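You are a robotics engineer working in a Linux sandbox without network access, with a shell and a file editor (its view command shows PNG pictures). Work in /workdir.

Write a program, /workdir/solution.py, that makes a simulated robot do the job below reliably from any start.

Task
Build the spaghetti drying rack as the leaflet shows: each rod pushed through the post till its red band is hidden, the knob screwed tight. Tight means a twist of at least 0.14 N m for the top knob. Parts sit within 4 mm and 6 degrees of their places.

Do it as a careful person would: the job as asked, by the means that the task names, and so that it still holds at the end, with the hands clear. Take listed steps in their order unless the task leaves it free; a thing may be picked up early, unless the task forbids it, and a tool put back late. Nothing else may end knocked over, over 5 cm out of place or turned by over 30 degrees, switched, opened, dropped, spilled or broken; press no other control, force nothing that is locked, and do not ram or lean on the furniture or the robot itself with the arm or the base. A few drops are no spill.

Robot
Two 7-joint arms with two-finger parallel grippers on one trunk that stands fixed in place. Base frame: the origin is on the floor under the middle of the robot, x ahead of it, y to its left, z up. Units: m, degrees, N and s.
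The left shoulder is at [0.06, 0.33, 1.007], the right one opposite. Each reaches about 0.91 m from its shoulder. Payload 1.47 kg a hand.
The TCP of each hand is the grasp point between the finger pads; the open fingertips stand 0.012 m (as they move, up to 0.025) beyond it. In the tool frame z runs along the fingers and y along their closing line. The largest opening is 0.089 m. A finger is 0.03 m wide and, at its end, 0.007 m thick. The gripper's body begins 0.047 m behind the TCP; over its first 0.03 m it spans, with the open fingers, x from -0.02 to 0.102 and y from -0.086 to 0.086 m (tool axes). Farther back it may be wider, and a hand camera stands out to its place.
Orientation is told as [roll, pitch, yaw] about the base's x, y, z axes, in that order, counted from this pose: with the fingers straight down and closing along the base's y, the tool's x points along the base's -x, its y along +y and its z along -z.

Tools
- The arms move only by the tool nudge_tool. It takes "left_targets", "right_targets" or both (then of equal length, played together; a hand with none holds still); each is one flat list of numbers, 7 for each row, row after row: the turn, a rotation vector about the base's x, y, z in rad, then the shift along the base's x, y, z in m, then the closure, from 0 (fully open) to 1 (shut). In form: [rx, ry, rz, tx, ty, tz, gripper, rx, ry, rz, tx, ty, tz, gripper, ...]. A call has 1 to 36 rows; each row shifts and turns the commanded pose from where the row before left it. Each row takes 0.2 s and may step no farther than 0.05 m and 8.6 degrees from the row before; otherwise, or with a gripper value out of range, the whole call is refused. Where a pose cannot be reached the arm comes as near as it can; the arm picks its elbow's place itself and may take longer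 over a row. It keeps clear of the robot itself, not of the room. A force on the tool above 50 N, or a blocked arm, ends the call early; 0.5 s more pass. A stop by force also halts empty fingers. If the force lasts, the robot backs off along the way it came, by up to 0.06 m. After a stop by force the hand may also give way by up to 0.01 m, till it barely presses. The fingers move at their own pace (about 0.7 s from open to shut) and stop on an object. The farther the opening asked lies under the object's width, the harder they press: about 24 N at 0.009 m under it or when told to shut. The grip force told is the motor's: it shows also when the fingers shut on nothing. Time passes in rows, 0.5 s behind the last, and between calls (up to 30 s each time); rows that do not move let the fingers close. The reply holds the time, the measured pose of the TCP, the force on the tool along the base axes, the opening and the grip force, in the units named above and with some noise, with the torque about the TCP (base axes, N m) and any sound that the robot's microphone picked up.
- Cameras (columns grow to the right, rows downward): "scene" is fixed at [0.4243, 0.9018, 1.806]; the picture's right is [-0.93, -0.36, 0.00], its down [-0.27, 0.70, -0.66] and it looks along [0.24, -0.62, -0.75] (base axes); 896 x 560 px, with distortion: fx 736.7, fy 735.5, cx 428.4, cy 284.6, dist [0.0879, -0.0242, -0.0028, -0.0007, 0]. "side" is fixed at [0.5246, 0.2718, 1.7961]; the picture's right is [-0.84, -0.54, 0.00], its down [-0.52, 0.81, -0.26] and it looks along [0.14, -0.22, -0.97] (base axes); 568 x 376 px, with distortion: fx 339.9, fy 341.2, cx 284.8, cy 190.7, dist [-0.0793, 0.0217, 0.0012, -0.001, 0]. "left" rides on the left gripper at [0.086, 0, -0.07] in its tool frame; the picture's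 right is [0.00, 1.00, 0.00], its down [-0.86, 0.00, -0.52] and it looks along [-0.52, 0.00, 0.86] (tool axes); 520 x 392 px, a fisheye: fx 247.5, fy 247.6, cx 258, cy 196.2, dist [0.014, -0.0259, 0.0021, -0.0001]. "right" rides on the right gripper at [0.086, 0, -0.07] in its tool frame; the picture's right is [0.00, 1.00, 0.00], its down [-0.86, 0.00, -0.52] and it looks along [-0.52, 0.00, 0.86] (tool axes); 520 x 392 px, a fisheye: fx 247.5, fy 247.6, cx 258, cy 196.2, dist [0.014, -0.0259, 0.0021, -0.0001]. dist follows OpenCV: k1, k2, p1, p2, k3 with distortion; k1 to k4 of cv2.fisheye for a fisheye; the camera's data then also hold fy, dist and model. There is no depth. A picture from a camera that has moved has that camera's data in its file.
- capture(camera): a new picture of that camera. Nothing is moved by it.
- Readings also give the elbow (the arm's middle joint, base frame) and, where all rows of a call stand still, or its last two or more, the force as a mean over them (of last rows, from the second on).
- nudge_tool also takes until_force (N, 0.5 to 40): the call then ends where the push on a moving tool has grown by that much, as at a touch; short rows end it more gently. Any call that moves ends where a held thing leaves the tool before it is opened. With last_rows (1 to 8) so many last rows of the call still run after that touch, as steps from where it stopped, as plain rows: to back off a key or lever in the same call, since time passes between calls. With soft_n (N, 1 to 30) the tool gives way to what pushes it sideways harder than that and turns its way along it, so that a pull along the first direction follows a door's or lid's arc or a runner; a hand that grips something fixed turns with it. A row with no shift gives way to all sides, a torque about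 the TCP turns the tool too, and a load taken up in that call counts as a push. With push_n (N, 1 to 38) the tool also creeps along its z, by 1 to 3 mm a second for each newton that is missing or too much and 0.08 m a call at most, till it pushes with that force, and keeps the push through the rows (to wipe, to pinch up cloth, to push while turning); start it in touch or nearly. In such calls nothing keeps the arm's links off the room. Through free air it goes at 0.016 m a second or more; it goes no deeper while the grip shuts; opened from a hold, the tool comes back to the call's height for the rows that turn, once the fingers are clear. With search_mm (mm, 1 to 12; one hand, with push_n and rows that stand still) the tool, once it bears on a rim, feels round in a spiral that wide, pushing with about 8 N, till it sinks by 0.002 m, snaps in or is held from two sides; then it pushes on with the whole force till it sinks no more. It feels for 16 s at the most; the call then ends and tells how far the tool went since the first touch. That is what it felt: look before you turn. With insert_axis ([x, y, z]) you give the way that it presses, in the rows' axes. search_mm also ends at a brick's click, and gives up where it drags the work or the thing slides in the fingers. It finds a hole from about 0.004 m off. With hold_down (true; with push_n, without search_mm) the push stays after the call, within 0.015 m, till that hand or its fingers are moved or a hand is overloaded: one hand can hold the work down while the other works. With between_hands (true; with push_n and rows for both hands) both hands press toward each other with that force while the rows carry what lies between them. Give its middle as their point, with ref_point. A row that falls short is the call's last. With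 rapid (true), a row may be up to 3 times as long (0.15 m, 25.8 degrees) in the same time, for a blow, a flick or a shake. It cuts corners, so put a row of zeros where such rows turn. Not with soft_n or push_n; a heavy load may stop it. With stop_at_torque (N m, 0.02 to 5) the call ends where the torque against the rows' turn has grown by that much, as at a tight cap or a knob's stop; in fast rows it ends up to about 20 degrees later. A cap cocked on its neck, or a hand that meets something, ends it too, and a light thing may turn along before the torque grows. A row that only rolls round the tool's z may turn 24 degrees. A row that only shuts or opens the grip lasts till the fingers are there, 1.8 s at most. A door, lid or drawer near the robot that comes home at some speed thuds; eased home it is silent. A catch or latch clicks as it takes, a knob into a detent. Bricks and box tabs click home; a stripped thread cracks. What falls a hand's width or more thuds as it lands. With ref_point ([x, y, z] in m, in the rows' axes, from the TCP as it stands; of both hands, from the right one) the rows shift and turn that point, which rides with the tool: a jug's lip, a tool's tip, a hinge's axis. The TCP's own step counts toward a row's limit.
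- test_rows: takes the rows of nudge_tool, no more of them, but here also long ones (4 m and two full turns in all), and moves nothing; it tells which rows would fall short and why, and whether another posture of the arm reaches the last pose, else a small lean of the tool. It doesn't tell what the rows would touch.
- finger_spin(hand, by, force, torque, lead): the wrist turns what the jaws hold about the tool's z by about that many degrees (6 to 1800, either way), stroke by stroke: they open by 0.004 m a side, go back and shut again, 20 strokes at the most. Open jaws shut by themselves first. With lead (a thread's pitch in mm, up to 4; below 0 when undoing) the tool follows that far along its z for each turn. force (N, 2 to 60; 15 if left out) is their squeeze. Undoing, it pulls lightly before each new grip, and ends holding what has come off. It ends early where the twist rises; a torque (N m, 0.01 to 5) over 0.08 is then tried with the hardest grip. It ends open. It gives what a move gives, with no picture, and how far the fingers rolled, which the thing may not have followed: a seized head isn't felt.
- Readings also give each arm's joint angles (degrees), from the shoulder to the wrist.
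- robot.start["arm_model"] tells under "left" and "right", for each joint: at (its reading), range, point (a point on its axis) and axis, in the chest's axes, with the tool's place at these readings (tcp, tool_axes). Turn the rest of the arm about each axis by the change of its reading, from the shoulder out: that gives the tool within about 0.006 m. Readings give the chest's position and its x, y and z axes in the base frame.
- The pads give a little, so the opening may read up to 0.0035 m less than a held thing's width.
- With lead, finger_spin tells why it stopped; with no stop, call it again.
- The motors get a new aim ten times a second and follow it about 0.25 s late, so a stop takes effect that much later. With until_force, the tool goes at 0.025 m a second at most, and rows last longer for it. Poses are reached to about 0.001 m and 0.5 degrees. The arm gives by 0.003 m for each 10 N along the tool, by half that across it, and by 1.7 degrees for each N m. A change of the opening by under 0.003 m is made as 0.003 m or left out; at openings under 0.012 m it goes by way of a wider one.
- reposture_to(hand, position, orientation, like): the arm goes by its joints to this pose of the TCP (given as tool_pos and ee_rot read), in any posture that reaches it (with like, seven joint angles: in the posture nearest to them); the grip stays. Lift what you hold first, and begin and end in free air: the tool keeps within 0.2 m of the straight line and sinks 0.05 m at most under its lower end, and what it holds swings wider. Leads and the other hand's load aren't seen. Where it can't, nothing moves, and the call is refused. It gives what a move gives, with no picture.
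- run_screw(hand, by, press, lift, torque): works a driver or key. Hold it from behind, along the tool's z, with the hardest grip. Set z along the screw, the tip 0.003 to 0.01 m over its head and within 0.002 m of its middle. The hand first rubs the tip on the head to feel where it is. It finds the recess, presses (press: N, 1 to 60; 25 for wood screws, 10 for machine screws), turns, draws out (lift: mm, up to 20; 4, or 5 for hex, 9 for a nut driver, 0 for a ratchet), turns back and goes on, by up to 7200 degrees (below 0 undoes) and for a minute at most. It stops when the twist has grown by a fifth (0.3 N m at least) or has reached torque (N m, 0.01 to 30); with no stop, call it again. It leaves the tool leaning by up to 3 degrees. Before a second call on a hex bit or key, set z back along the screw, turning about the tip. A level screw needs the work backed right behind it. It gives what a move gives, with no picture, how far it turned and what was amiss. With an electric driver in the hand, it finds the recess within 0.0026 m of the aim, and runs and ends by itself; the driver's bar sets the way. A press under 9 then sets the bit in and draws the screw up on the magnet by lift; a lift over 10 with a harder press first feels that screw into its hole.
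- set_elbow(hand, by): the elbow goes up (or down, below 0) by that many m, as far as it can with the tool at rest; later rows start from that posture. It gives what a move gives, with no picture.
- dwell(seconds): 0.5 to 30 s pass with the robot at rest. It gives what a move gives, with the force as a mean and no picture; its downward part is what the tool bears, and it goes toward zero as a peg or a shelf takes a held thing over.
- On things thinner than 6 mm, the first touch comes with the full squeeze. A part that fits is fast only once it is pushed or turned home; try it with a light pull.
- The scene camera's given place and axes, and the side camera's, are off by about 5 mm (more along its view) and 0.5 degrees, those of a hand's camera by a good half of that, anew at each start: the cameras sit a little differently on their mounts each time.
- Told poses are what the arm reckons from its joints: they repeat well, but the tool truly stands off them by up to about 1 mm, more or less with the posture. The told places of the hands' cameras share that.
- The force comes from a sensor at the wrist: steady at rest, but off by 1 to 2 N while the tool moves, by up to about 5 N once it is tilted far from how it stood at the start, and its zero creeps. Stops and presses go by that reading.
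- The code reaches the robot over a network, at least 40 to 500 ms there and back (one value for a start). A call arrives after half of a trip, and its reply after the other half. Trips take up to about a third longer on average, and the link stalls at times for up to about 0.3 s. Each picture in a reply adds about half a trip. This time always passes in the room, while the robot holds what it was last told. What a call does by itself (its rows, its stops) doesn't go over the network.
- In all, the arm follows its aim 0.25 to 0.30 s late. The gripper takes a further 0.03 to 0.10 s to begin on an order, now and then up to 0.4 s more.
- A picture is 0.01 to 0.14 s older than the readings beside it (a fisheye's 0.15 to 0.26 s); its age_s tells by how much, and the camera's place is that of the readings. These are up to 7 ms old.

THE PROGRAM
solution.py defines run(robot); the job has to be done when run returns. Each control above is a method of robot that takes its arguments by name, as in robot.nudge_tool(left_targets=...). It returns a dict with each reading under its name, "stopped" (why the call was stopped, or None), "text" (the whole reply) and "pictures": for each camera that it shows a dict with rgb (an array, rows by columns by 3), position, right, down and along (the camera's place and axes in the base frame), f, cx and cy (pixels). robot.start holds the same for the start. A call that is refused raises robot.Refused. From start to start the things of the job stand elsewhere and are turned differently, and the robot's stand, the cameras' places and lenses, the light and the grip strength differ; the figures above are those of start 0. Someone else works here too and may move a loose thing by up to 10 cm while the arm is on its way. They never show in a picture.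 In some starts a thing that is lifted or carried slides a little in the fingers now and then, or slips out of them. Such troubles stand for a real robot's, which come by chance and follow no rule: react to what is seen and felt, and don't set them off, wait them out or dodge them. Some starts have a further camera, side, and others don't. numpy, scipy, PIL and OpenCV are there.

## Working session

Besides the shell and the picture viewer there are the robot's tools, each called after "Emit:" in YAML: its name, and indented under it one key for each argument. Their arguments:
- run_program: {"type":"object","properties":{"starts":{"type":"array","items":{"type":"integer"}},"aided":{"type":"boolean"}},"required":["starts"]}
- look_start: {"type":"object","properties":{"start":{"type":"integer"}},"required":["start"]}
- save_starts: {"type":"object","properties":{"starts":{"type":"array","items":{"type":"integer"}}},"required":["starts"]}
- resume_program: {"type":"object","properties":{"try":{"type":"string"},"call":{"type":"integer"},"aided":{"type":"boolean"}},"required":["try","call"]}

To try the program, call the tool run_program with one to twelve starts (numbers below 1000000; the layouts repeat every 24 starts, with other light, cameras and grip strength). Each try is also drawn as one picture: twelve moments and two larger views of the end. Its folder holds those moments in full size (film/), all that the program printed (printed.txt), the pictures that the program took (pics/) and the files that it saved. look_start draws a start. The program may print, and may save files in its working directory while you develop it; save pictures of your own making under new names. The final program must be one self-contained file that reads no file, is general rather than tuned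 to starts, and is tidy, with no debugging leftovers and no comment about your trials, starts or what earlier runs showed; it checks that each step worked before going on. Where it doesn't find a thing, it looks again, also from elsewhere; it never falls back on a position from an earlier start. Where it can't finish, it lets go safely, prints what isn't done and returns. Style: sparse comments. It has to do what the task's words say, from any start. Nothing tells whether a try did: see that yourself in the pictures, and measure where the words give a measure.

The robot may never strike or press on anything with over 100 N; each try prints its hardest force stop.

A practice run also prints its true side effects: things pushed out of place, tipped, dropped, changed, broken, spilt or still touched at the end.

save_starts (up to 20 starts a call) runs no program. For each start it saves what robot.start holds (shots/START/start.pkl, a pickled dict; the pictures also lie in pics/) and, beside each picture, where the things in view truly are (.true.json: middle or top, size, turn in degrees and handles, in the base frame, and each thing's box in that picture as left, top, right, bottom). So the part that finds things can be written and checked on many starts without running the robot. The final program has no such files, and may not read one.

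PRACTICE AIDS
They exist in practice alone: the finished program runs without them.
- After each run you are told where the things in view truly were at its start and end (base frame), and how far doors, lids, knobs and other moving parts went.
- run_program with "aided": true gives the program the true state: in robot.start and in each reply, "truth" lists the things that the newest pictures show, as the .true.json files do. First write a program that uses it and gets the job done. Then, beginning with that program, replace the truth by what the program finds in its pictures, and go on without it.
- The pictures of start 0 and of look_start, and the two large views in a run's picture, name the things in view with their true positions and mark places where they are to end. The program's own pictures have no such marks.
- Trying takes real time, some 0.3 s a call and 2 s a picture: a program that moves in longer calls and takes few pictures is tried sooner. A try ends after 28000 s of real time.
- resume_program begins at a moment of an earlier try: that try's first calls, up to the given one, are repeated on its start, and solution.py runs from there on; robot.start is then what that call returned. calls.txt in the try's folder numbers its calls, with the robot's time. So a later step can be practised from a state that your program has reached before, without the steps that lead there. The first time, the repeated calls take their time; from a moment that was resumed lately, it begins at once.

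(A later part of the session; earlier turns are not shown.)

Emit:
run_program:
  starts: [1,5,7,8,10,13,15,16,18,19,21,23]
  aided: true

```text
start 1: the program ran to its end; ended at 16 s after 11 calls; force stops 0; side effects: none; picture: runs/017_start1/film.png
truly, at the start (base frame, m): lower foot middle [0.726, 0.092, 0.754], turned -91.0 degrees; upper foot middle [0.761, 0.287, 0.762], turned -11.0 degrees; rack post middle [0.701, 0.421, 0.766], turned -90.0 degrees; drying rod middle [0.72, -0.084, 0.766], turned -3.0 degrees; drying rod middle [0.719, -0.113, 0.766], turned -3.0 degrees; drying rod middle [0.717, -0.142, 0.766], turned -3.0 degrees; drying rod middle [0.716, -0.171, 0.766], turned -3.0 degrees; drying rod middle [0.715, -0.201, 0.766], turned -3.0 degrees; drying rod middle [0.713, -0.229, 0.766], turned -3.0 degrees; drying rod middle [0.712, -0.258, 0.766], turned -3.0 degrees; drying rod middle [0.711, -0.288, 0.766], turned -3.0 degrees; drying rod middle [0.709, -0.316, 0.766], turned -3.0 degrees; top knob middle [0.551, 0.281, 0.766], turned 70.0 degrees; tumbler middle [0.416, -0.764, 0.674], turned 180.0 degrees; bread roll middle [0.586, -0.749, 0.658]
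truly, at the end (base frame, m): lower foot middle [0.726, 0.092, 0.754], turned -91.0 degrees; upper foot middle [0.761, 0.287, 0.762], turned -11.0 degrees; rack post middle [0.701, 0.421, 0.766], turned -90.0 degrees; drying rod middle [0.72, -0.084, 0.766], turned -3.0 degrees; drying rod middle [0.719, -0.113, 0.766], turned -3.0 degrees; drying rod middle [0.717, -0.142, 0.766], turned -3.0 degrees; drying rod middle [0.716, -0.171, 0.766], turned -3.0 degrees; drying rod middle [0.715, -0.201, 0.766], turned -3.0 degrees; drying rod middle [0.713, -0.229, 0.766], turned -3.0 degrees; drying rod middle [0.712, -0.258, 0.766], turned -3.0 degrees; drying rod middle [0.711, -0.288, 0.766], turned -3.0 degrees; drying rod middle [0.709, -0.316, 0.766], turned -3.0 degrees; top knob middle [0.551, 0.281, 0.766], turned 70.0 degrees; rod board middle [0.715, -0.201, 0.753], turned -93.0 degrees; post board middle [0.7, 0.37, 0.751], turned -90.0 degrees; rack leaflet middle [1.028, 0.15, 0.873], turned -91.0 degrees

start 5: the program ran to its end; ended at 17 s after 11 calls; force stops 0; side effects: none; picture: runs/017_start5/film.png
truly, at the start (base frame, m): lower foot middle [0.737, -0.006, 0.754], turned -111.0 degrees; upper foot middle [0.73, 0.224, 0.762], turned -1.0 degrees; rack post middle [0.701, 0.321, 0.766], turned -91.0 degrees; drying rod middle [0.733, -0.22, 0.766], turned -13.0 degrees; drying rod middle [0.727, -0.248, 0.766], turned -13.0 degrees; drying rod middle [0.72, -0.276, 0.766], turned -13.0 degrees; drying rod middle [0.714, -0.305, 0.766], turned -13.0 degrees; drying rod middle [0.707, -0.334, 0.766], turned -13.0 degrees; drying rod middle [0.701, -0.361, 0.766], turned -13.0 degrees; drying rod middle [0.695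, -0.39, 0.766], turned -13.0 degrees; drying rod middle [0.688, -0.419, 0.766], turned -13.0 degrees; drying rod middle [0.682, -0.446, 0.766], turned -13.0 degrees; top knob middle [0.564, 0.27, 0.766], turned 159.0 degrees; post board middle [0.7, 0.27, 0.751], turned -91.0 degrees
truly, at the end (base frame, m): lower foot middle [0.737, -0.006, 0.754], turned -111.0 degrees; upper foot middle [0.73, 0.224, 0.762], turned -1.0 degrees; rack post middle [0.701, 0.321, 0.766], turned -91.0 degrees; drying rod middle [0.733, -0.22, 0.766], turned -13.0 degrees; drying rod middle [0.727, -0.248, 0.766], turned -13.0 degrees; drying rod middle [0.72, -0.276, 0.766], turned -13.0 degrees; drying rod middle [0.714, -0.305, 0.766], turned -13.0 degrees; drying rod middle [0.707, -0.334, 0.766], turned -13.0 degrees; drying rod middle [0.701, -0.361, 0.766], turned -13.0 degrees; drying rod middle [0.695, -0.39, 0.766], turned -13.0 degrees; drying rod middle [0.688, -0.419, 0.766], turned -13.0 degrees; drying rod middle [0.682, -0.446, 0.766], turned -13.0 degrees; top knob middle [0.564, 0.27, 0.766], turned 159.0 degrees; rod board middle [0.707, -0.334, 0.753], turned -103.0 degrees; post board middle [0.7, 0.27, 0.751], turned -91.0 degrees; orange t-shirt middle [0.995, -0.391, 0.768], its own corners (two of the hem, then the upper outer ends) [[0.932, -0.373, 0.742], [0.96, -0.46, 0.742], [0.991, -0.487, 0.741], [0.951, -0.309, 0.741]], the middle of its top edge [1.095, -0.412, 0.742], 21% lying open

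start 7: the program ran to its end; ended at 19 s after 11 calls; force stops 0; side effects: none; picture: runs/017_start7/film.png
truly, at the start (base frame, m): lower foot middle [0.708, 0.097, 0.754], turned -71.0 degrees; upper foot middle [0.732, 0.325, 0.762], turned 0.0 degrees; rack post middle [0.701, 0.421, 0.766], turned -90.0 degrees; drying rod middle [0.669, -0.147, 0.766], turned 18.0 degrees; drying rod middle [0.678, -0.174, 0.766], turned 18.0 degrees; drying rod middle [0.687, -0.202, 0.766], turned 18.0 degrees; drying rod middle [0.696, -0.23, 0.766], turned 18.0 degrees; drying rod middle [0.705, -0.259, 0.766], turned 18.0 degrees; drying rod middle [0.713, -0.285, 0.766], turned 18.0 degrees; drying rod middle [0.722, -0.313, 0.766], turned 18.0 degrees; drying rod middle [0.731, -0.342, 0.766], turned 18.0 degrees; drying rod middle [0.739, -0.368, 0.766], turned 18.0 degrees; top knob middle [0.544, 0.208, 0.758], turned 51.0 degrees; rod board middle [0.705, -0.258, 0.753], turned -72.0 degrees; post board middle [0.7, 0.37, 0.751], turned -90.0 degrees
truly, at the end (base frame, m): lower foot middle [0.708, 0.097, 0.754], turned -71.0 degrees; upper foot middle [0.732, 0.325, 0.762], turned 0.0 degrees; rack post middle [0.701, 0.421, 0.766], turned -90.0 degrees; drying rod middle [0.669, -0.147, 0.766], turned 18.0 degrees; drying rod middle [0.678, -0.174, 0.766], turned 18.0 degrees; drying rod middle [0.687, -0.202, 0.766], turned 18.0 degrees; drying rod middle [0.696, -0.23, 0.766], turned 18.0 degrees; drying rod middle [0.705, -0.259, 0.766], turned 18.0 degrees; drying rod middle [0.713, -0.285, 0.766], turned 18.0 degrees; drying rod middle [0.722, -0.313, 0.766], turned 18.0 degrees; drying rod middle [0.731, -0.342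, 0.766], turned 18.0 degrees; drying rod middle [0.739, -0.368, 0.766], turned 18.0 degrees; top knob middle [0.544, 0.208, 0.758], turned 51.0 degrees; rod board middle [0.705, -0.258, 0.753], turned -72.0 degrees; post board middle [0.7, 0.37, 0.751], turned -90.0 degrees; rack leaflet middle [1.025, 0.133, 0.873], turned -88.0 degrees

start 8: the program ran to its end; ended at 19 s after 11 calls; force stops 0; side effects: none; picture: runs/017_start8/film.png
truly, at the start (base frame, m): lower foot middle [0.766, 0.075, 0.754], turned -89.0 degrees; upper foot middle [0.782, 0.275, 0.762], turned 0.0 degrees; rack post middle [0.751, 0.371, 0.766], turned -90.0 degrees; drying rod middle [0.748, -0.166, 0.766], turned -13.0 degrees; drying rod middle [0.742, -0.194, 0.766], turned -13.0 degrees; drying rod middle [0.735, -0.223, 0.766], turned -13.0 degrees; drying rod middle [0.728, -0.251, 0.766], turned -13.0 degrees; drying rod middle [0.721, -0.28, 0.766], turned -13.0 degrees; drying rod middle [0.715, -0.307, 0.766], turned -13.0 degrees; drying rod middle [0.708, -0.335, 0.766], turned -13.0 degrees; drying rod middle [0.701, -0.365, 0.766], turned -13.0 degrees; drying rod middle [0.695, -0.392, 0.766], turned -13.0 degrees; top knob middle [0.607, 0.165, 0.758], turned -42.0 degrees; post board middle [0.75, 0.32, 0.751], turned -90.0 degrees
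truly, at the end (base frame, m): lower foot middle [0.766, 0.075, 0.754], turned -89.0 degrees; upper foot middle [0.782, 0.275, 0.762], turned 0.0 degrees; rack post middle [0.751, 0.371, 0.766], turned -90.0 degrees; drying rod middle [0.748, -0.166, 0.766], turned -13.0 degrees; drying rod middle [0.742, -0.194, 0.766], turned -13.0 degrees; drying rod middle [0.735, -0.223, 0.766], turned -13.0 degrees; drying rod middle [0.728, -0.251, 0.766], turned -13.0 degrees; drying rod middle [0.721, -0.28, 0.766], turned -13.0 degrees; drying rod middle [0.715, -0.307, 0.766], turned -13.0 degrees; drying rod middle [0.708, -0.335, 0.766], turned -13.0 degrees; drying rod middle [0.701, -0.365, 0.766], turned -13.0 degrees; drying rod middle [0.695, -0.392, 0.766], turned -13.0 degrees; top knob middle [0.607, 0.165, 0.758], turned -42.0 degrees; rod board middle [0.721, -0.28, 0.753], turned -103.0 degrees; post board middle [0.75, 0.32, 0.751], turned -90.0 degrees

start 10: the program ran to its end; ended at 22 s after 11 calls; force stops 0; side effects: none; picture: runs/017_start10/film.png
truly, at the start (base frame, m): lower foot middle [0.732, 0.002, 0.754], turned -90.0 degrees; upper foot middle [0.732, 0.225, 0.762], turned 0.0 degrees; rack post middle [0.701, 0.321, 0.766], turned -90.0 degrees; drying rod middle [0.638, -0.217, 0.766], turned 11.0 degrees; drying rod middle [0.644, -0.245, 0.766], turned 11.0 degrees; drying rod middle [0.649, -0.274, 0.766], turned 11.0 degrees; drying rod middle [0.655, -0.302, 0.766], turned 11.0 degrees; drying rod middle [0.661, -0.332, 0.766], turned 11.0 degrees; drying rod middle [0.667, -0.359, 0.766], turned 11.0 degrees; drying rod middle [0.672, -0.387, 0.766], turned 11.0 degrees; drying rod middle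 [0.678, -0.417, 0.766], turned 11.0 degrees; drying rod middle [0.684, -0.444, 0.766], turned 11.0 degrees; top knob middle [0.567, 0.27, 0.766], turned -83.0 degrees; post board middle [0.7, 0.27, 0.751], turned -90.0 degrees
truly, at the end (base frame, m): lower foot middle [0.732, 0.002, 0.754], turned -90.0 degrees; upper foot middle [0.732, 0.225, 0.762], turned 0.0 degrees; rack post middle [0.701, 0.321, 0.766], turned -90.0 degrees; drying rod middle [0.638, -0.217, 0.766], turned 11.0 degrees; drying rod middle [0.644, -0.245, 0.766], turned 11.0 degrees; drying rod middle [0.649, -0.274, 0.766], turned 11.0 degrees; drying rod middle [0.655, -0.302, 0.766], turned 11.0 degrees; drying rod middle [0.661, -0.332, 0.766], turned 11.0 degrees; drying rod middle [0.667, -0.359, 0.766], turned 11.0 degrees; drying rod middle [0.672, -0.387, 0.766], turned 11.0 degrees; drying rod middle [0.678, -0.417, 0.766], turned 11.0 degrees; drying rod middle [0.684, -0.444, 0.766], turned 11.0 degrees; top knob middle [0.567, 0.27, 0.766], turned -83.0 degrees; rod board middle [0.661, -0.331, 0.753], turned -79.0 degrees; post board middle [0.7, 0.27, 0.751], turned -90.0 degrees; rack leaflet middle [1.011, -0.016, 0.873], turned -96.0 degrees

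start 13: the program ran to its end; ended at 16 s after 11 calls; force stops 0; side effects: none; picture: runs/017_start13/film.png
truly, at the start (base frame, m): lower foot middle [0.732, 0.181, 0.754], turned -94.0 degrees; upper foot middle [0.788, 0.399, 0.762], turned 16.0 degrees; rack post middle [0.701, 0.521, 0.766], turned -90.0 degrees; drying rod middle [0.718, -0.002, 0.766], turned 3.0 degrees; drying rod middle [0.719, -0.031, 0.766], turned 3.0 degrees; drying rod middle [0.721, -0.06, 0.766], turned 3.0 degrees; drying rod middle [0.722, -0.089, 0.766], turned 3.0 degrees; drying rod middle [0.724, -0.119, 0.766], turned 3.0 degrees; drying rod middle [0.725, -0.146, 0.766], turned 3.0 degrees; drying rod middle [0.727, -0.175, 0.766], turned 3.0 degrees; drying rod middle [0.728, -0.206, 0.766], turned 3.0 degrees; drying rod middle [0.73, -0.233, 0.766], turned 3.0 degrees; top knob middle [0.54, 0.41, 0.766], turned -80.0 degrees; tumbler middle [0.416, -0.664, 0.674], turned 180.0 degrees; bread roll middle [0.586, -0.649, 0.658]; bread plate middle [0.586, -0.649, 0.638], turned 180.0 degrees
truly, at the end (base frame, m): lower foot middle [0.732, 0.181, 0.754], turned -94.0 degrees; upper foot middle [0.788, 0.399, 0.762], turned 16.0 degrees; rack post middle [0.701, 0.521, 0.766], turned -90.0 degrees; drying rod middle [0.718, -0.002, 0.766], turned 3.0 degrees; drying rod middle [0.719, -0.031, 0.766], turned 3.0 degrees; drying rod middle [0.721, -0.06, 0.766], turned 3.0 degrees; drying rod middle [0.722, -0.089, 0.766], turned 3.0 degrees; drying rod middle [0.724, -0.119, 0.766], turned 3.0 degrees; drying rod middle [0.725, -0.146, 0.766], turned 3.0 degrees; drying rod middle [0.727, -0.175, 0.766], turned 3.0 degrees; drying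 rod middle [0.728, -0.206, 0.766], turned 3.0 degrees; drying rod middle [0.73, -0.233, 0.766], turned 3.0 degrees; top knob middle [0.54, 0.41, 0.766], turned -80.0 degrees; rod board middle [0.724, -0.118, 0.753], turned -87.0 degrees; post board middle [0.7, 0.47, 0.751], turned -90.0 degrees; bread roll middle [0.586, -0.649, 0.658]

start 15: the program ran to its end; ended at 17 s after 11 calls; force stops 0; side effects: none; picture: runs/017_start15/film.png
truly, at the start (base frame, m): lower foot middle [0.729, 0.141, 0.754], turned -94.0 degrees; upper foot middle [0.776, 0.336, 0.762], turned -176.0 degrees; rack post middle [0.691, 0.463, 0.766], turned -91.0 degrees; drying rod middle [0.731, -0.04, 0.766], turned 3.0 degrees; drying rod middle [0.732, -0.069, 0.766], turned 3.0 degrees; drying rod middle [0.734, -0.098, 0.766], turned 3.0 degrees; drying rod middle [0.735, -0.127, 0.766], turned 3.0 degrees; drying rod middle [0.737, -0.157, 0.766], turned 3.0 degrees; drying rod middle [0.738, -0.185, 0.766], turned 3.0 degrees; drying rod middle [0.74, -0.214, 0.766], turned 3.0 degrees; drying rod middle [0.741, -0.244, 0.766], turned 3.0 degrees; drying rod middle [0.743, -0.272, 0.766], turned 3.0 degrees; top knob middle [0.554, 0.322, 0.766], turned 46.0 degrees; tumbler middle [0.416, -0.714, 0.674], turned 180.0 degrees; bread roll middle [0.586, -0.699, 0.658]; bread plate middle [0.586, -0.699, 0.638], turned 180.0 degrees
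truly, at the end (base frame, m): lower foot middle [0.729, 0.141, 0.754], turned -94.0 degrees; upper foot middle [0.776, 0.336, 0.762], turned -176.0 degrees; rack post middle [0.691, 0.463, 0.766], turned -91.0 degrees; drying rod middle [0.731, -0.04, 0.766], turned 3.0 degrees; drying rod middle [0.732, -0.069, 0.766], turned 3.0 degrees; drying rod middle [0.734, -0.098, 0.766], turned 3.0 degrees; drying rod middle [0.735, -0.127, 0.766], turned 3.0 degrees; drying rod middle [0.737, -0.157, 0.766], turned 3.0 degrees; drying rod middle [0.738, -0.185, 0.766], turned 3.0 degrees; drying rod middle [0.74, -0.214, 0.766], turned 3.0 degrees; drying rod middle [0.741, -0.244, 0.766], turned 3.0 degrees; drying rod middle [0.743, -0.272, 0.766], turned 3.0 degrees; top knob middle [0.554, 0.322, 0.766], turned 46.0 degrees; rod board middle [0.737, -0.156, 0.753], turned -87.0 degrees; post board middle [0.69, 0.412, 0.751], turned -91.0 degrees; rack leaflet middle [1.039, 0.135, 0.873], turned -91.0 degrees

start 16: the program ran to its end; ended at 19 s after 11 calls; force stops 0; side effects: none; picture: runs/017_start16/film.png
truly, at the start (base frame, m): lower foot middle [0.74, 0.105, 0.754], turned -62.0 degrees; upper foot middle [0.723, 0.327, 0.762], turned 1.0 degrees; rack post middle [0.69, 0.423, 0.766], turned -89.0 degrees; drying rod middle [0.687, -0.097, 0.766], turned -2.0 degrees; drying rod middle [0.686, -0.126, 0.766], turned -2.0 degrees; drying rod middle [0.685, -0.155, 0.766], turned -2.0 degrees; drying rod middle [0.684, -0.184, 0.766], turned -2.0 degrees; drying rod middle [0.683, -0.214, 0.766], turned -2.0 degrees; drying rod middle [0.682, -0.242, 0.766], turned -2.0 degrees; drying rod middle [0.68, -0.271, 0.766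], turned -2.0 degrees; drying rod middle [0.679, -0.301, 0.766], turned -2.0 degrees; drying rod middle [0.678, -0.329, 0.766], turned -2.0 degrees; top knob middle [0.551, 0.287, 0.766], turned 139.0 degrees; post board middle [0.69, 0.372, 0.751], turned -89.0 degrees; tumbler middle [0.416, -0.764, 0.674], turned 180.0 degrees
truly, at the end (base frame, m): lower foot middle [0.74, 0.105, 0.754], turned -62.0 degrees; upper foot middle [0.723, 0.327, 0.762], turned 1.0 degrees; rack post middle [0.69, 0.423, 0.766], turned -89.0 degrees; drying rod middle [0.687, -0.097, 0.766], turned -2.0 degrees; drying rod middle [0.686, -0.126, 0.766], turned -2.0 degrees; drying rod middle [0.685, -0.155, 0.766], turned -2.0 degrees; drying rod middle [0.684, -0.184, 0.766], turned -2.0 degrees; drying rod middle [0.683, -0.214, 0.766], turned -2.0 degrees; drying rod middle [0.682, -0.242, 0.766], turned -2.0 degrees; drying rod middle [0.68, -0.271, 0.766], turned -2.0 degrees; drying rod middle [0.679, -0.301, 0.766], turned -2.0 degrees; drying rod middle [0.678, -0.329, 0.766], turned -2.0 degrees; top knob middle [0.551, 0.287, 0.766], turned 139.0 degrees; rod board middle [0.683, -0.213, 0.753], turned -92.0 degrees; post board middle [0.69, 0.372, 0.751], turned -89.0 degrees; rack leaflet middle [1.009, 0.057, 0.873], turned -80.0 degrees

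start 18: the program ran to its end; ended at 18 s after 11 calls; force stops 0; side effects: none; picture: runs/017_start18/film.png
truly, at the start (base frame, m): lower foot middle [0.719, 0.084, 0.754], turned -106.0 degrees; upper foot middle [0.732, 0.325, 0.762], turned 0.0 degrees; rack post middle [0.701, 0.421, 0.766], turned -90.0 degrees; drying rod middle [0.7, -0.123, 0.766], turned 3.0 degrees; drying rod middle [0.702, -0.152, 0.766], turned 3.0 degrees; drying rod middle [0.704, -0.181, 0.766], turned 3.0 degrees; drying rod middle [0.705, -0.21, 0.766], turned 3.0 degrees; drying rod middle [0.707, -0.24, 0.766], turned 3.0 degrees; drying rod middle [0.709, -0.268, 0.766], turned 3.0 degrees; drying rod middle [0.711, -0.297, 0.766], turned 3.0 degrees; drying rod middle [0.712, -0.327, 0.766], turned 3.0 degrees; drying rod middle [0.714, -0.355, 0.766], turned 3.0 degrees; top knob middle [0.821, 0.224, 0.757], turned 150.0 degrees; post board middle [0.7, 0.37, 0.751], turned -90.0 degrees; rod board middle [0.707, -0.24, 0.753], turned -87.0 degrees
truly, at the end (base frame, m): lower foot middle [0.719, 0.084, 0.754], turned -106.0 degrees; upper foot middle [0.732, 0.325, 0.762], turned 0.0 degrees; rack post middle [0.701, 0.421, 0.766], turned -90.0 degrees; drying rod middle [0.7, -0.123, 0.766], turned 3.0 degrees; drying rod middle [0.702, -0.152, 0.766], turned 3.0 degrees; drying rod middle [0.704, -0.181, 0.766], turned 3.0 degrees; drying rod middle [0.705, -0.21, 0.766], turned 3.0 degrees; drying rod middle [0.707, -0.24, 0.766], turned 3.0 degrees; drying rod middle [0.709, -0.268, 0.766], turned 3.0 degrees; drying rod middle [0.711, -0.297, 0.766], turned 3.0 degrees; drying rod middle [0.712, -0.327, 0.766], turned 3.0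 degrees; drying rod middle [0.714, -0.355, 0.766], turned 3.0 degrees; top knob middle [0.821, 0.224, 0.757], turned 150.0 degrees; rod board middle [0.707, -0.24, 0.753], turned -87.0 degrees; post board middle [0.7, 0.37, 0.751], turned -90.0 degrees; rack leaflet middle [0.999, 0.072, 0.873], turned -88.0 degrees

start 19: the program ran to its end; ended at 16 s after 11 calls; force stops 0; side effects: none; picture: runs/017_start19/film.png
truly, at the start (base frame, m): lower foot middle [0.767, 0.124, 0.754], turned -97.0 degrees; upper foot middle [0.782, 0.325, 0.762], turned 0.0 degrees; rack post middle [0.75, 0.421, 0.766], turned -90.0 degrees; drying rod middle [0.696, -0.097, 0.766], turned 3.0 degrees; drying rod middle [0.698, -0.126, 0.766], turned 3.0 degrees; drying rod middle [0.699, -0.155, 0.766], turned 3.0 degrees; drying rod middle [0.7, -0.184, 0.766], turned 3.0 degrees; drying rod middle [0.702, -0.214, 0.766], turned 3.0 degrees; drying rod middle [0.703, -0.242, 0.766], turned 3.0 degrees; drying rod middle [0.705, -0.271, 0.766], turned 3.0 degrees; drying rod middle [0.706, -0.301, 0.766], turned 3.0 degrees; drying rod middle [0.707, -0.329, 0.766], turned 3.0 degrees; top knob middle [0.605, 0.348, 0.766], turned 157.0 degrees
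truly, at the end (base frame, m): lower foot middle [0.767, 0.124, 0.754], turned -97.0 degrees; upper foot middle [0.782, 0.325, 0.762], turned 0.0 degrees; rack post middle [0.75, 0.421, 0.766], turned -90.0 degrees; drying rod middle [0.696, -0.097, 0.766], turned 3.0 degrees; drying rod middle [0.698, -0.126, 0.766], turned 3.0 degrees; drying rod middle [0.699, -0.155, 0.766], turned 3.0 degrees; drying rod middle [0.7, -0.184, 0.766], turned 3.0 degrees; drying rod middle [0.702, -0.214, 0.766], turned 3.0 degrees; drying rod middle [0.703, -0.242, 0.766], turned 3.0 degrees; drying rod middle [0.705, -0.271, 0.766], turned 3.0 degrees; drying rod middle [0.706, -0.301, 0.766], turned 3.0 degrees; drying rod middle [0.707, -0.329, 0.766], turned 3.0 degrees; top knob middle [0.605, 0.348, 0.766], turned 157.0 degrees; rod board middle [0.702, -0.214, 0.753], turned -87.0 degrees; post board middle [0.75, 0.37, 0.751], turned -90.0 degrees

start 21: the program ran to its end; ended at 19 s after 11 calls; force stops 0; side effects: none; picture: runs/017_start21/film.png
truly, at the start (base frame, m): lower foot middle [0.73, 0.128, 0.754], turned -86.0 degrees; upper foot middle [0.752, 0.373, 0.762], turned 177.0 degrees; rack post middle [0.698, 0.467, 0.766], turned -91.0 degrees; drying rod middle [0.703, -0.095, 0.766], turned -3.0 degrees; drying rod middle [0.702, -0.124, 0.766], turned -3.0 degrees; drying rod middle [0.701, -0.153, 0.766], turned -3.0 degrees; drying rod middle [0.699, -0.182, 0.766], turned -3.0 degrees; drying rod middle [0.698, -0.212, 0.766], turned -3.0 degrees; drying rod middle [0.697, -0.24, 0.766], turned -3.0 degrees; drying rod middle [0.695, -0.269, 0.766], turned -3.0 degrees; drying rod middle [0.694, -0.299, 0.766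], turned -3.0 degrees; drying rod middle [0.693, -0.326, 0.766], turned -3.0 degrees; top knob middle [0.556, 0.407, 0.766], turned -20.0 degrees; tumbler middle [0.416, -0.714, 0.674], turned 180.0 degrees; bread roll middle [0.586, -0.699, 0.658]; bread plate middle [0.586, -0.699, 0.638], turned 180.0 degrees
truly, at the end (base frame, m): lower foot middle [0.73, 0.128, 0.754], turned -86.0 degrees; upper foot middle [0.752, 0.373, 0.762], turned 177.0 degrees; rack post middle [0.698, 0.467, 0.766], turned -91.0 degrees; drying rod middle [0.703, -0.095, 0.766], turned -3.0 degrees; drying rod middle [0.702, -0.124, 0.766], turned -3.0 degrees; drying rod middle [0.701, -0.153, 0.766], turned -3.0 degrees; drying rod middle [0.699, -0.182, 0.766], turned -3.0 degrees; drying rod middle [0.698, -0.212, 0.766], turned -3.0 degrees; drying rod middle [0.697, -0.24, 0.766], turned -3.0 degrees; drying rod middle [0.695, -0.269, 0.766], turned -3.0 degrees; drying rod middle [0.694, -0.299, 0.766], turned -3.0 degrees; drying rod middle [0.693, -0.326, 0.766], turned -3.0 degrees; top knob middle [0.556, 0.407, 0.766], turned -20.0 degrees; rod board middle [0.698, -0.211, 0.753], turned -93.0 degrees; post board middle [0.697, 0.415, 0.751], turned -91.0 degrees; rack leaflet middle [0.997, 0.091, 0.873], turned -89.0 degrees

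start 23: the program ran to its end; ended at 17 s after 11 calls; force stops 0; side effects: none; picture: runs/017_start23/film.png
truly, at the start (base frame, m): lower foot middle [0.715, 0.121, 0.754], turned -111.0 degrees; upper foot middle [0.732, 0.325, 0.762], turned 0.0 degrees; rack post middle [0.701, 0.421, 0.766], turned -90.0 degrees; drying rod middle [0.669, -0.117, 0.766], turned 5.0 degrees; drying rod middle [0.671, -0.146, 0.766], turned 5.0 degrees; drying rod middle [0.673, -0.175, 0.766], turned 5.0 degrees; drying rod middle [0.676, -0.204, 0.766], turned 5.0 degrees; drying rod middle [0.678, -0.234, 0.766], turned 5.0 degrees; drying rod middle [0.681, -0.262, 0.766], turned 5.0 degrees; drying rod middle [0.683, -0.29, 0.766], turned 5.0 degrees; drying rod middle [0.686, -0.321, 0.766], turned 5.0 degrees; drying rod middle [0.688, -0.348, 0.766], turned 5.0 degrees; top knob middle [0.557, 0.325, 0.766], turned 180.0 degrees; rod board middle [0.678, -0.233, 0.753], turned -85.0 degrees
truly, at the end (base frame, m): lower foot middle [0.715, 0.121, 0.754], turned -111.0 degrees; upper foot middle [0.732, 0.325, 0.762], turned 0.0 degrees; rack post middle [0.701, 0.421, 0.766], turned -90.0 degrees; drying rod middle [0.669, -0.117, 0.766], turned 5.0 degrees; drying rod middle [0.671, -0.146, 0.766], turned 5.0 degrees; drying rod middle [0.673, -0.175, 0.766], turned 5.0 degrees; drying rod middle [0.676, -0.204, 0.766], turned 5.0 degrees; drying rod middle [0.678, -0.234, 0.766], turned 5.0 degrees; drying rod middle [0.681, -0.262, 0.766], turned 5.0 degrees; drying rod middle [0.683, -0.29, 0.766], turned 5.0 degrees; drying rod middle [0.686, -0.321, 0.766], turned 5.0 degrees; drying rod middle [0.688, -0.348, 0.766],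 turned 5.0 degrees; top knob middle [0.557, 0.325, 0.766], turned 180.0 degrees; rod board middle [0.678, -0.233, 0.753], turned -85.0 degrees; post board middle [0.7, 0.37, 0.751], turned -90.0 degrees; rack leaflet middle [1.022, 0.122, 0.873], turned -95.0 degrees
```

```bash
cd /workdir; ls src dev; wc -l src/*.py dev/devtail.py; cat src/a_geom.py src/b_shapes.py
```

```text
dev:
S.py
base.py
cam.py
crop.py
devtail.py
kin.py
meas.py
mk.sh
mont.py
show.py
t1.py
t2.py
t3.py
t4.py
t5.py
t6.py
t7.py
t8.py
truth.py
tv.py
v
x1.py
x2.py
x3.py
x4.py
x5.py
x6.py
x7.py
x8.py

src:
a_geom.py
b_shapes.py
c_fit.py
e_arm.py
  105 src/a_geom.py
  229 src/b_shapes.py
  157 src/c_fit.py
  157 src/e_arm.py
   53 dev/devtail.py
  701 total
"""Builds the spaghetti drying rack in the leaflet's order: feet, post, rods from the bottom up, knob."""
import cv2
import numpy as np
from numpy.linalg import inv, norm
from scipy.spatial.transform import Rotation

FOOT_L, FOOT_W, FOOT_H = 0.26, 0.046, 0.028
NOTCH_W, MORTISE_L, MORTISE_W = 0.047, 0.023, 0.015
POST_R, POST_H, STUD_H = 0.018, 0.285, 0.012
TENON_L, TENON_W, TENON_H = 0.022, 0.014, 0.0265
HOLE_R, HOLE_0, HOLE_PITCH, HOLE_YAW, HOLE_TURN, RODS = 0.007, 0.098, 0.021, -80, 20, 9
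ROD_R, ROD_L, BAND_L = 0.006, 0.26, 0.03
KNOB_R, BORE_R, KNOB_H = 0.0168, 0.003, 0.037
KNOB_PROFILE = [(0.013, 0.0), (0.013, 0.015), (KNOB_R, 0.0185), (KNOB_R, 0.032), (0.012, KNOB_H)]
EX, EY, EZ = np.eye(3)


class Failed(Exception):
    """A step did not work."""


# ---------------------------------------------------------------- geometry

def unit(v):
    v = np.asarray(v, float)
    return v / np.maximum(norm(v, axis=-1, keepdims=True), 1e-12)


def frame(p=(0, 0, 0), rot=None):
    pose = np.eye(4)
    pose[:3, 3] = p
    if rot is not None:
        pose[:3, :3] = rot
    return pose


def shift(x=0.0, y=0.0, z=0.0):
    return frame((x, y, z))


def turn(axis, degrees, about=(0, 0, 0)):
    rot = Rotation.from_rotvec(unit(axis) * np.radians(degrees)).as_matrix()
    return frame(about - rot @ np.asarray(about, float), rot)


def twist(v):
    return frame(v[:3], Rotation.from_rotvec(v[3:]).as_matrix())


def untwist(pose):
    return np.r_[pose[:3, 3], Rotation.from_matrix(pose[:3, :3]).as_rotvec()]


def apply(pose, points):
    return np.asarray(points, float) @ pose[:3, :3].T + pose[:3, 3]


def step_between(a, b):
    """Shift and rotation vector, both in base axes, from pose a to pose b."""
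    return np.r_[b[:3, 3] - a[:3, 3], Rotation.from_matrix(b[:3, :3] @ a[:3, :3].T).as_rotvec()]


def stepped(pose, step):
    return frame(pose[:3, 3] + step[:3], Rotation.from_rotvec(step[3:]).as_matrix() @ pose[:3, :3])


def wrap(degrees, period=360.0):
    return (degrees + period / 2) % period - period / 2


def azimuth(v):
    return float(np.degrees(np.arctan2(v[1], v[0])))


def bearing(degrees):
    return np.array([np.cos(np.radians(degrees)), np.sin(np.radians(degrees)), 0.0])


def angle(a, b):
    return float(np.degrees(np.arccos(np.clip(unit(a) @ unit(b), -1, 1))))


def upright(p, yaw):
    return frame(p) @ turn(EZ, yaw)


def lying(p, yaw):
    """Frame with z level along yaw and y up."""
    return upright(p, yaw) @ frame(rot=np.array([EY, EZ, EX]).T)


def hand_at(p, heading, tilt=0.0, depth=0.0):
    """Tool pose with the camera towards heading, the fingers tilted that way, and p depth beyond the TCP."""
    return upright(p, heading) @ turn(EY, -tilt) @ turn(EX, 180) @ shift(z=-depth)


def tip_reach(width):
    """How far the fingertips stand beyond the TCP."""
    return np.sqrt(0.055 ** 2 - (width / 2 - 0.009) ** 2) - 0.030


def hole_frame(k):
    """Hole k in the post's frame; z runs through the hole and y up the post."""
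    return lying((0, 0, HOLE_0 + k * HOLE_PITCH), HOLE_YAW + k * HOLE_TURN)


# ---------------------------------------------------------------- part outlines
# An outline holds rows of: point, tangent, direction off the part, and colour weights that fall in that direction.

WOOD, RED, PALE, ANY = (1, 0, -1), (1, -1.4, 0.4), (0.3, 0.5, 0.2), (0, 0, 0)


def outline(points, tangents, outward, colour, keep):
    columns = [np.broadcast_to(np.asarray(c, float), points.shape) for c in (points, tangents, outward, colour)]
    return np.hstack(columns)[keep]


def corner_edge(points, tangents, n1, n2, eye, colour=WOOD, crease=ANY):
    """The visible part of a convex edge between faces with normals n1 and n2."""
    sight = unit(eye - points)
    f1, f2 = (sight * n1).sum(1), (sight * n2).sum(1)
    front, back = np.maximum(f1, f2), np.minimum(f1, f2)
    keep = (front > 0.12) & ((back < 0.01) | (back > 0.17))
    outward = np.where((back < 0.01)[:, None], np.add(n1, n2), n2)
    return outline(points, tangents, outward, np.where((back < 0.01)[:, None], colour, crease), keep)


def straight_edge(a, b, n1, n2, eye, n, **colours):
    a, b = np.asarray(a, float), np.asarray(b, float)
    return corner_edge(np.linspace(a, b, n + 2)[1:-1], unit(b - a), n1, n2, eye, **colours)


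def circle(r, z, n):
    t = np.arange(n) * 2 * np.pi / n
    radial = np.c_[np.cos(t), np.sin(t), 0 * t]
    return radial * r + z * EZ, np.cross(EZ, radial), radial


def rim(r, z, side, eye, n, **colours):
    points, tangents, radial = circle(r, z, n)
    return corner_edge(points, tangents, side * EZ, radial, eye, **colours)


def flanks(r, heights, eye, colour=WOOD):
    half = np.degrees(np.arccos(min(r / max(norm(eye[:2]), 1e-9), 1)))
    sides = [bearing(azimuth(eye) + s * half) for s in (-1, 1)]
    keep = np.full(len(heights), half > 30)
    return np.vstack([outline(r * side + np.outer(heights, EZ), EZ, side, colour, keep) for side in sides])


def mortise(x, y, z, eye):
    dark = dict(colour=PALE, crease=PALE)
    edges = []
    for s in (-1, 1):
        edges.append(straight_edge((s * x, -y, z), (s * x, y, z), EZ, -s * EX, eye, 8, **dark))
        edges.append(straight_edge((-x, s * y, z), (x, s * y, z), EZ, -s * EY, eye, 8, **dark))
    return np.vstack(edges)


def bar_edges(inner, eye):
    x, y, z = FOOT_L / 2, FOOT_W / 2, FOOT_H
    edges = []
    for s in (-1, 1):
        edges.append(straight_edge((s * x, -y, z), (s * x, y, z), EZ, s * EX, eye, 10, crease=PALE))
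        for t in (-1, 1):
            edges.append(straight_edge((s * inner, t * y, z), (s * x, t * y, z), EZ, t * EY, eye, 16, crease=PALE))
            edges.append(straight_edge((s * x, t * y, 0.006), (s * x, t * y, z), s * EX, t * EY, eye, 3))
    return np.vstack(edges)


def box(centre, half, pose=np.eye(4)):
    return pose @ frame(centre), np.asarray(half, float)


def round_bar(r, z0, z1):
    return [box((0, 0, (z0 + z1) / 2), (0.82 * r, 0.5 * r, (z1 - z0) / 2), turn(EZ, a)) for a in (0, 60, 120)]


class LowerFoot:
    """Origin under its middle, x along it."""
    name, colour = 'lower foot', WOOD
    solids = [box((s * 0.077, 0, 0.014), (0.052, 0.022, 0.013)) for s in (-1, 1)]

    def edges(self, eye):
        x, y, z = NOTCH_W / 2, FOOT_W / 2, FOOT_H / 2
        edges = [bar_edges(x, eye), mortise(MORTISE_L / 2, MORTISE_W / 2, z, eye)]
        for s in (-1, 1):
            edges.append(straight_edge((s * x, -y, 2 * z), (s * x, y, 2 * z), EZ, -s * EX, eye, 10,
                                       colour=PALE, crease=PALE))
            if eye[1] * s < y:
                edges.append(straight_edge((-x, s * y, z), (x, s * y, z), EZ, s * EY, eye, 8))
        return np.vstack(edges)


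class UpperFoot:
    name, colour = 'upper foot', WOOD
    solids = [box((0, 0, 0.014), (0.129, 0.022, 0.013))]

    def edges(self, eye):
        return np.vstack([bar_edges(0.0, eye), mortise(MORTISE_W / 2, MORTISE_L / 2, FOOT_H, eye)])


class Cross:
    """Both feet joined, in the lower foot's frame."""
    name, colour = 'feet', WOOD
    solids = [box((0, 0, 0.014), (0.129, 0.022, 0.013), turn(EZ, a)) for a in (0, 90)]

    def edges(self, eye):
        across = turn(EZ, 90)
        return np.vstack([bar_edges(FOOT_W / 2, eye), moved(bar_edges(FOOT_W / 2, apply(inv(across), eye)), across),
                          mortise(MORTISE_L / 2, MORTISE_W / 2, FOOT_H, eye)])


class Post:
    """Origin at the shoulder, z towards the stud, x along the tenon's long side."""
    name, colour = 'post', WOOD
    solids = round_bar(POST_R, 0.001, POST_H - 0.001)

    def __init__(self, filled=0, seated=False):
        self.filled, self.seated = filled, seated

    def edges(self, eye):
        edges = [flanks(POST_R, np.linspace(0.008, POST_H - 0.004, 44), eye), rim(POST_R, POST_H, 1, eye, 28)]
        t = np.arange(16) * np.pi / 8
        x, y = HOLE_R * np.cos(t), HOLE_R * np.sin(t)
        mouth = np.c_[x, y, np.sqrt(POST_R ** 2 - x ** 2)]
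        tangents = unit(np.roll(mouth, -1, 0) - np.roll(mouth, 1, 0))
        normals = unit(mouth * (1, 0, 1))
        for k in range(self.filled, RODS):
            pose = hole_frame(k)
            if pose[:3, 2] @ eye < 0:
                pose = pose @ turn(EY, 180)
            facing = (unit(apply(inv(pose), eye) - mouth) * normals).sum(1) > 0.3
            edges.append(moved(outline(mouth, tangents, (0, 0, POST_R) - mouth, PALE, facing), pose))
        if not self.seated:
            edges.append(rim(POST_R, 0, -1, eye, 28))
            x, y, z = TENON_L / 2, TENON_W / 2, 0.0005 - TENON_H
            for s in (-1, 1):
                edges.append(straight_edge((-x, s * (y - 0.0005), z), (x, s * (y - 0.0005), z), -EZ, s * EY, eye, 8))
                edges.append(straight_edge((s * (x - 0.0005), -y, z), (s * (x - 0.0005), y, z), -EZ, s * EX, eye, 5))
                edges += [straight_edge((s * x, t * y, z), (s * x, t * y, 0), s * EX, t * EY, eye, 8) for t in (-1, 1)]
        return np.vstack(edges)


class Rod:
    """Origin in its middle, z along it."""
    name, colour = 'rod', WOOD
    solids = round_bar(ROD_R, 0.002 - ROD_L / 2, ROD_L / 2 - 0.002)

    def edges(self, eye):
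        heights = np.linspace(0.02, ROD_L / 2 - 0.004, 18)
        edges = [flanks(ROD_R, np.r_[-heights, heights], eye), flanks(ROD_R, np.linspace(-0.01, 0.01, 4), eye, RED)]
        for s in (-1, 1):
            points, tangents, radial = circle(ROD_R, s * BAND_L / 2, 24)
            edges.append(outline(points, tangents, s * EZ, RED, (unit(eye - points) * radial).sum(1) > 0.3))
            edges.append(self.end(s, eye))
        return np.vstack(edges)

    @staticmethod
    def end(s, eye):
        """The silhouette of a chamfered end."""
        sight = unit(eye - s * ROD_L / 2 * EZ)
        cone = abs(sight[2]) < 0.7
        points, tangents, radial = circle(ROD_R - 0.0017 * cone, s * (ROD_L / 2 - 0.0017 * (not cone)), 24)
        lean = radial @ unit(sight * (1, 1, 0))
        return outline(points, tangents, s * EZ, WOOD, (lean if s * sight[2] < 0 else -lean) > 0.6)


class Knob:
    """Origin at the bore's mouth, z towards the head."""
    name, colour = 'knob', RED
    solids = round_bar(0.0125, 0.001, KNOB_H - 0.001) + round_bar(KNOB_R, 0.02, 0.031)

    def edges(self, eye):
        profile = np.array([(0, 0)] + KNOB_PROFILE + [(0, KNOB_H)])
        runs = unit(np.diff(profile, axis=0))
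        points, tangents, radial = circle(BORE_R, 0, 12)
        edges = [outline(points, tangents, -radial, RED, unit(eye - points)[:, 2] < -0.4)]
        for (r, z), (r2, z2), before, after in zip(profile[1:], profile[2:], runs, runs[1:]):
            if before[0] * after[1] > before[1] * after[0]:
                points, tangents, radial = circle(r, z, 40)
                n1, n2 = (run[1] * radial - run[0] * EZ for run in (before, after))
                f1, f2 = ((unit(eye - points) * n).sum(1) for n in (n1, n2))
                edges.append(outline(points, tangents, n1 + n2, RED, f1 * f2 < 0))
            level = (r + after[0] * (eye[2] - z) / max(after[1], 1e-9)) / max(norm(eye[:2]), 1e-9)
            for s in (-1, 1) * bool(abs(level) < 0.9):
                side = bearing(azimuth(eye) + s * np.degrees(np.arccos(level)))
                points = np.linspace(r * side + z * EZ, r2 * side + z2 * EZ, int((z2 - z) / 0.002) + 2)[1:-1]
                edges.append(outline(points, after[0] * side + after[1] * EZ, side, RED, slice(None)))
        return np.vstack(edges)


class Rack:
    """Several parts that move as one, each given with its pose."""
    name, colour = 'rack', WOOD

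    def __init__(self, parts):
        self.parts = parts
        self.solids = [(pose @ at, half) for shape, pose in parts for at, half in shape.solids]

    def edges(self, eye):
        return np.vstack([moved(shape.edges(apply(inv(pose), eye)), pose) for shape, pose in self.parts])


def moved(edges, pose):
    rot = pose[:3, :3].T
    return np.hstack([apply(pose, edges[:, :3]), edges[:, 3:6] @ rot, edges[:, 6:9] @ rot, edges[:, 9:]])


def gripper_solids(width):
    tip, y = tip_reach(width), width / 2
    solids = [box((0, 0, -0.108), (0.031, 0.055, 0.063)), box((0, 0, -0.2), (0.045, 0.045, 0.11))]
    for s in (-1, 1):
        solids += [box((0, s * (y + 0.0045), tip - 0.02), (0.0175, 0.0045, 0.022)),
                   box((0, s * (y + 0.007), tip - 0.032), (0.018, 0.007, 0.018)),
                   box((0, s * (y + 0.0125), tip - 0.062), (0.017, 0.0145, 0.016)),
                   box((0, s * (y / 2 + 0.025), tip - 0.085), (0.019, y / 2 + 0.02, 0.014))]
    return solids


def first_hit(points, eye, solids):
    """Where the line of sight to each point meets a box: under 1 before the point, over 1 behind it."""
    if not len(solids) or not len(points):
        return np.full(len(points), np.inf)
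    poses, halves = np.array([s[0] for s in solids]), np.array([s[1] for s in solids])[:, None]
    origin = (eye - poses[:, :3, 3])[:, None] @ poses[:, :3, :3]
    sight = (points - eye) @ poses[:, :3, :3] + 1e-12
    a, b = (-halves - origin) / sight, (halves - origin) / sight
    enter, leave = np.minimum(a, b).max(2), np.maximum(a, b).min(2)
    return np.where((enter < leave) & (leave > 0), enter, np.inf).min(0)


def hidden(points, eye, solids):
    return first_hit(points, eye, solids) < 0.995
```

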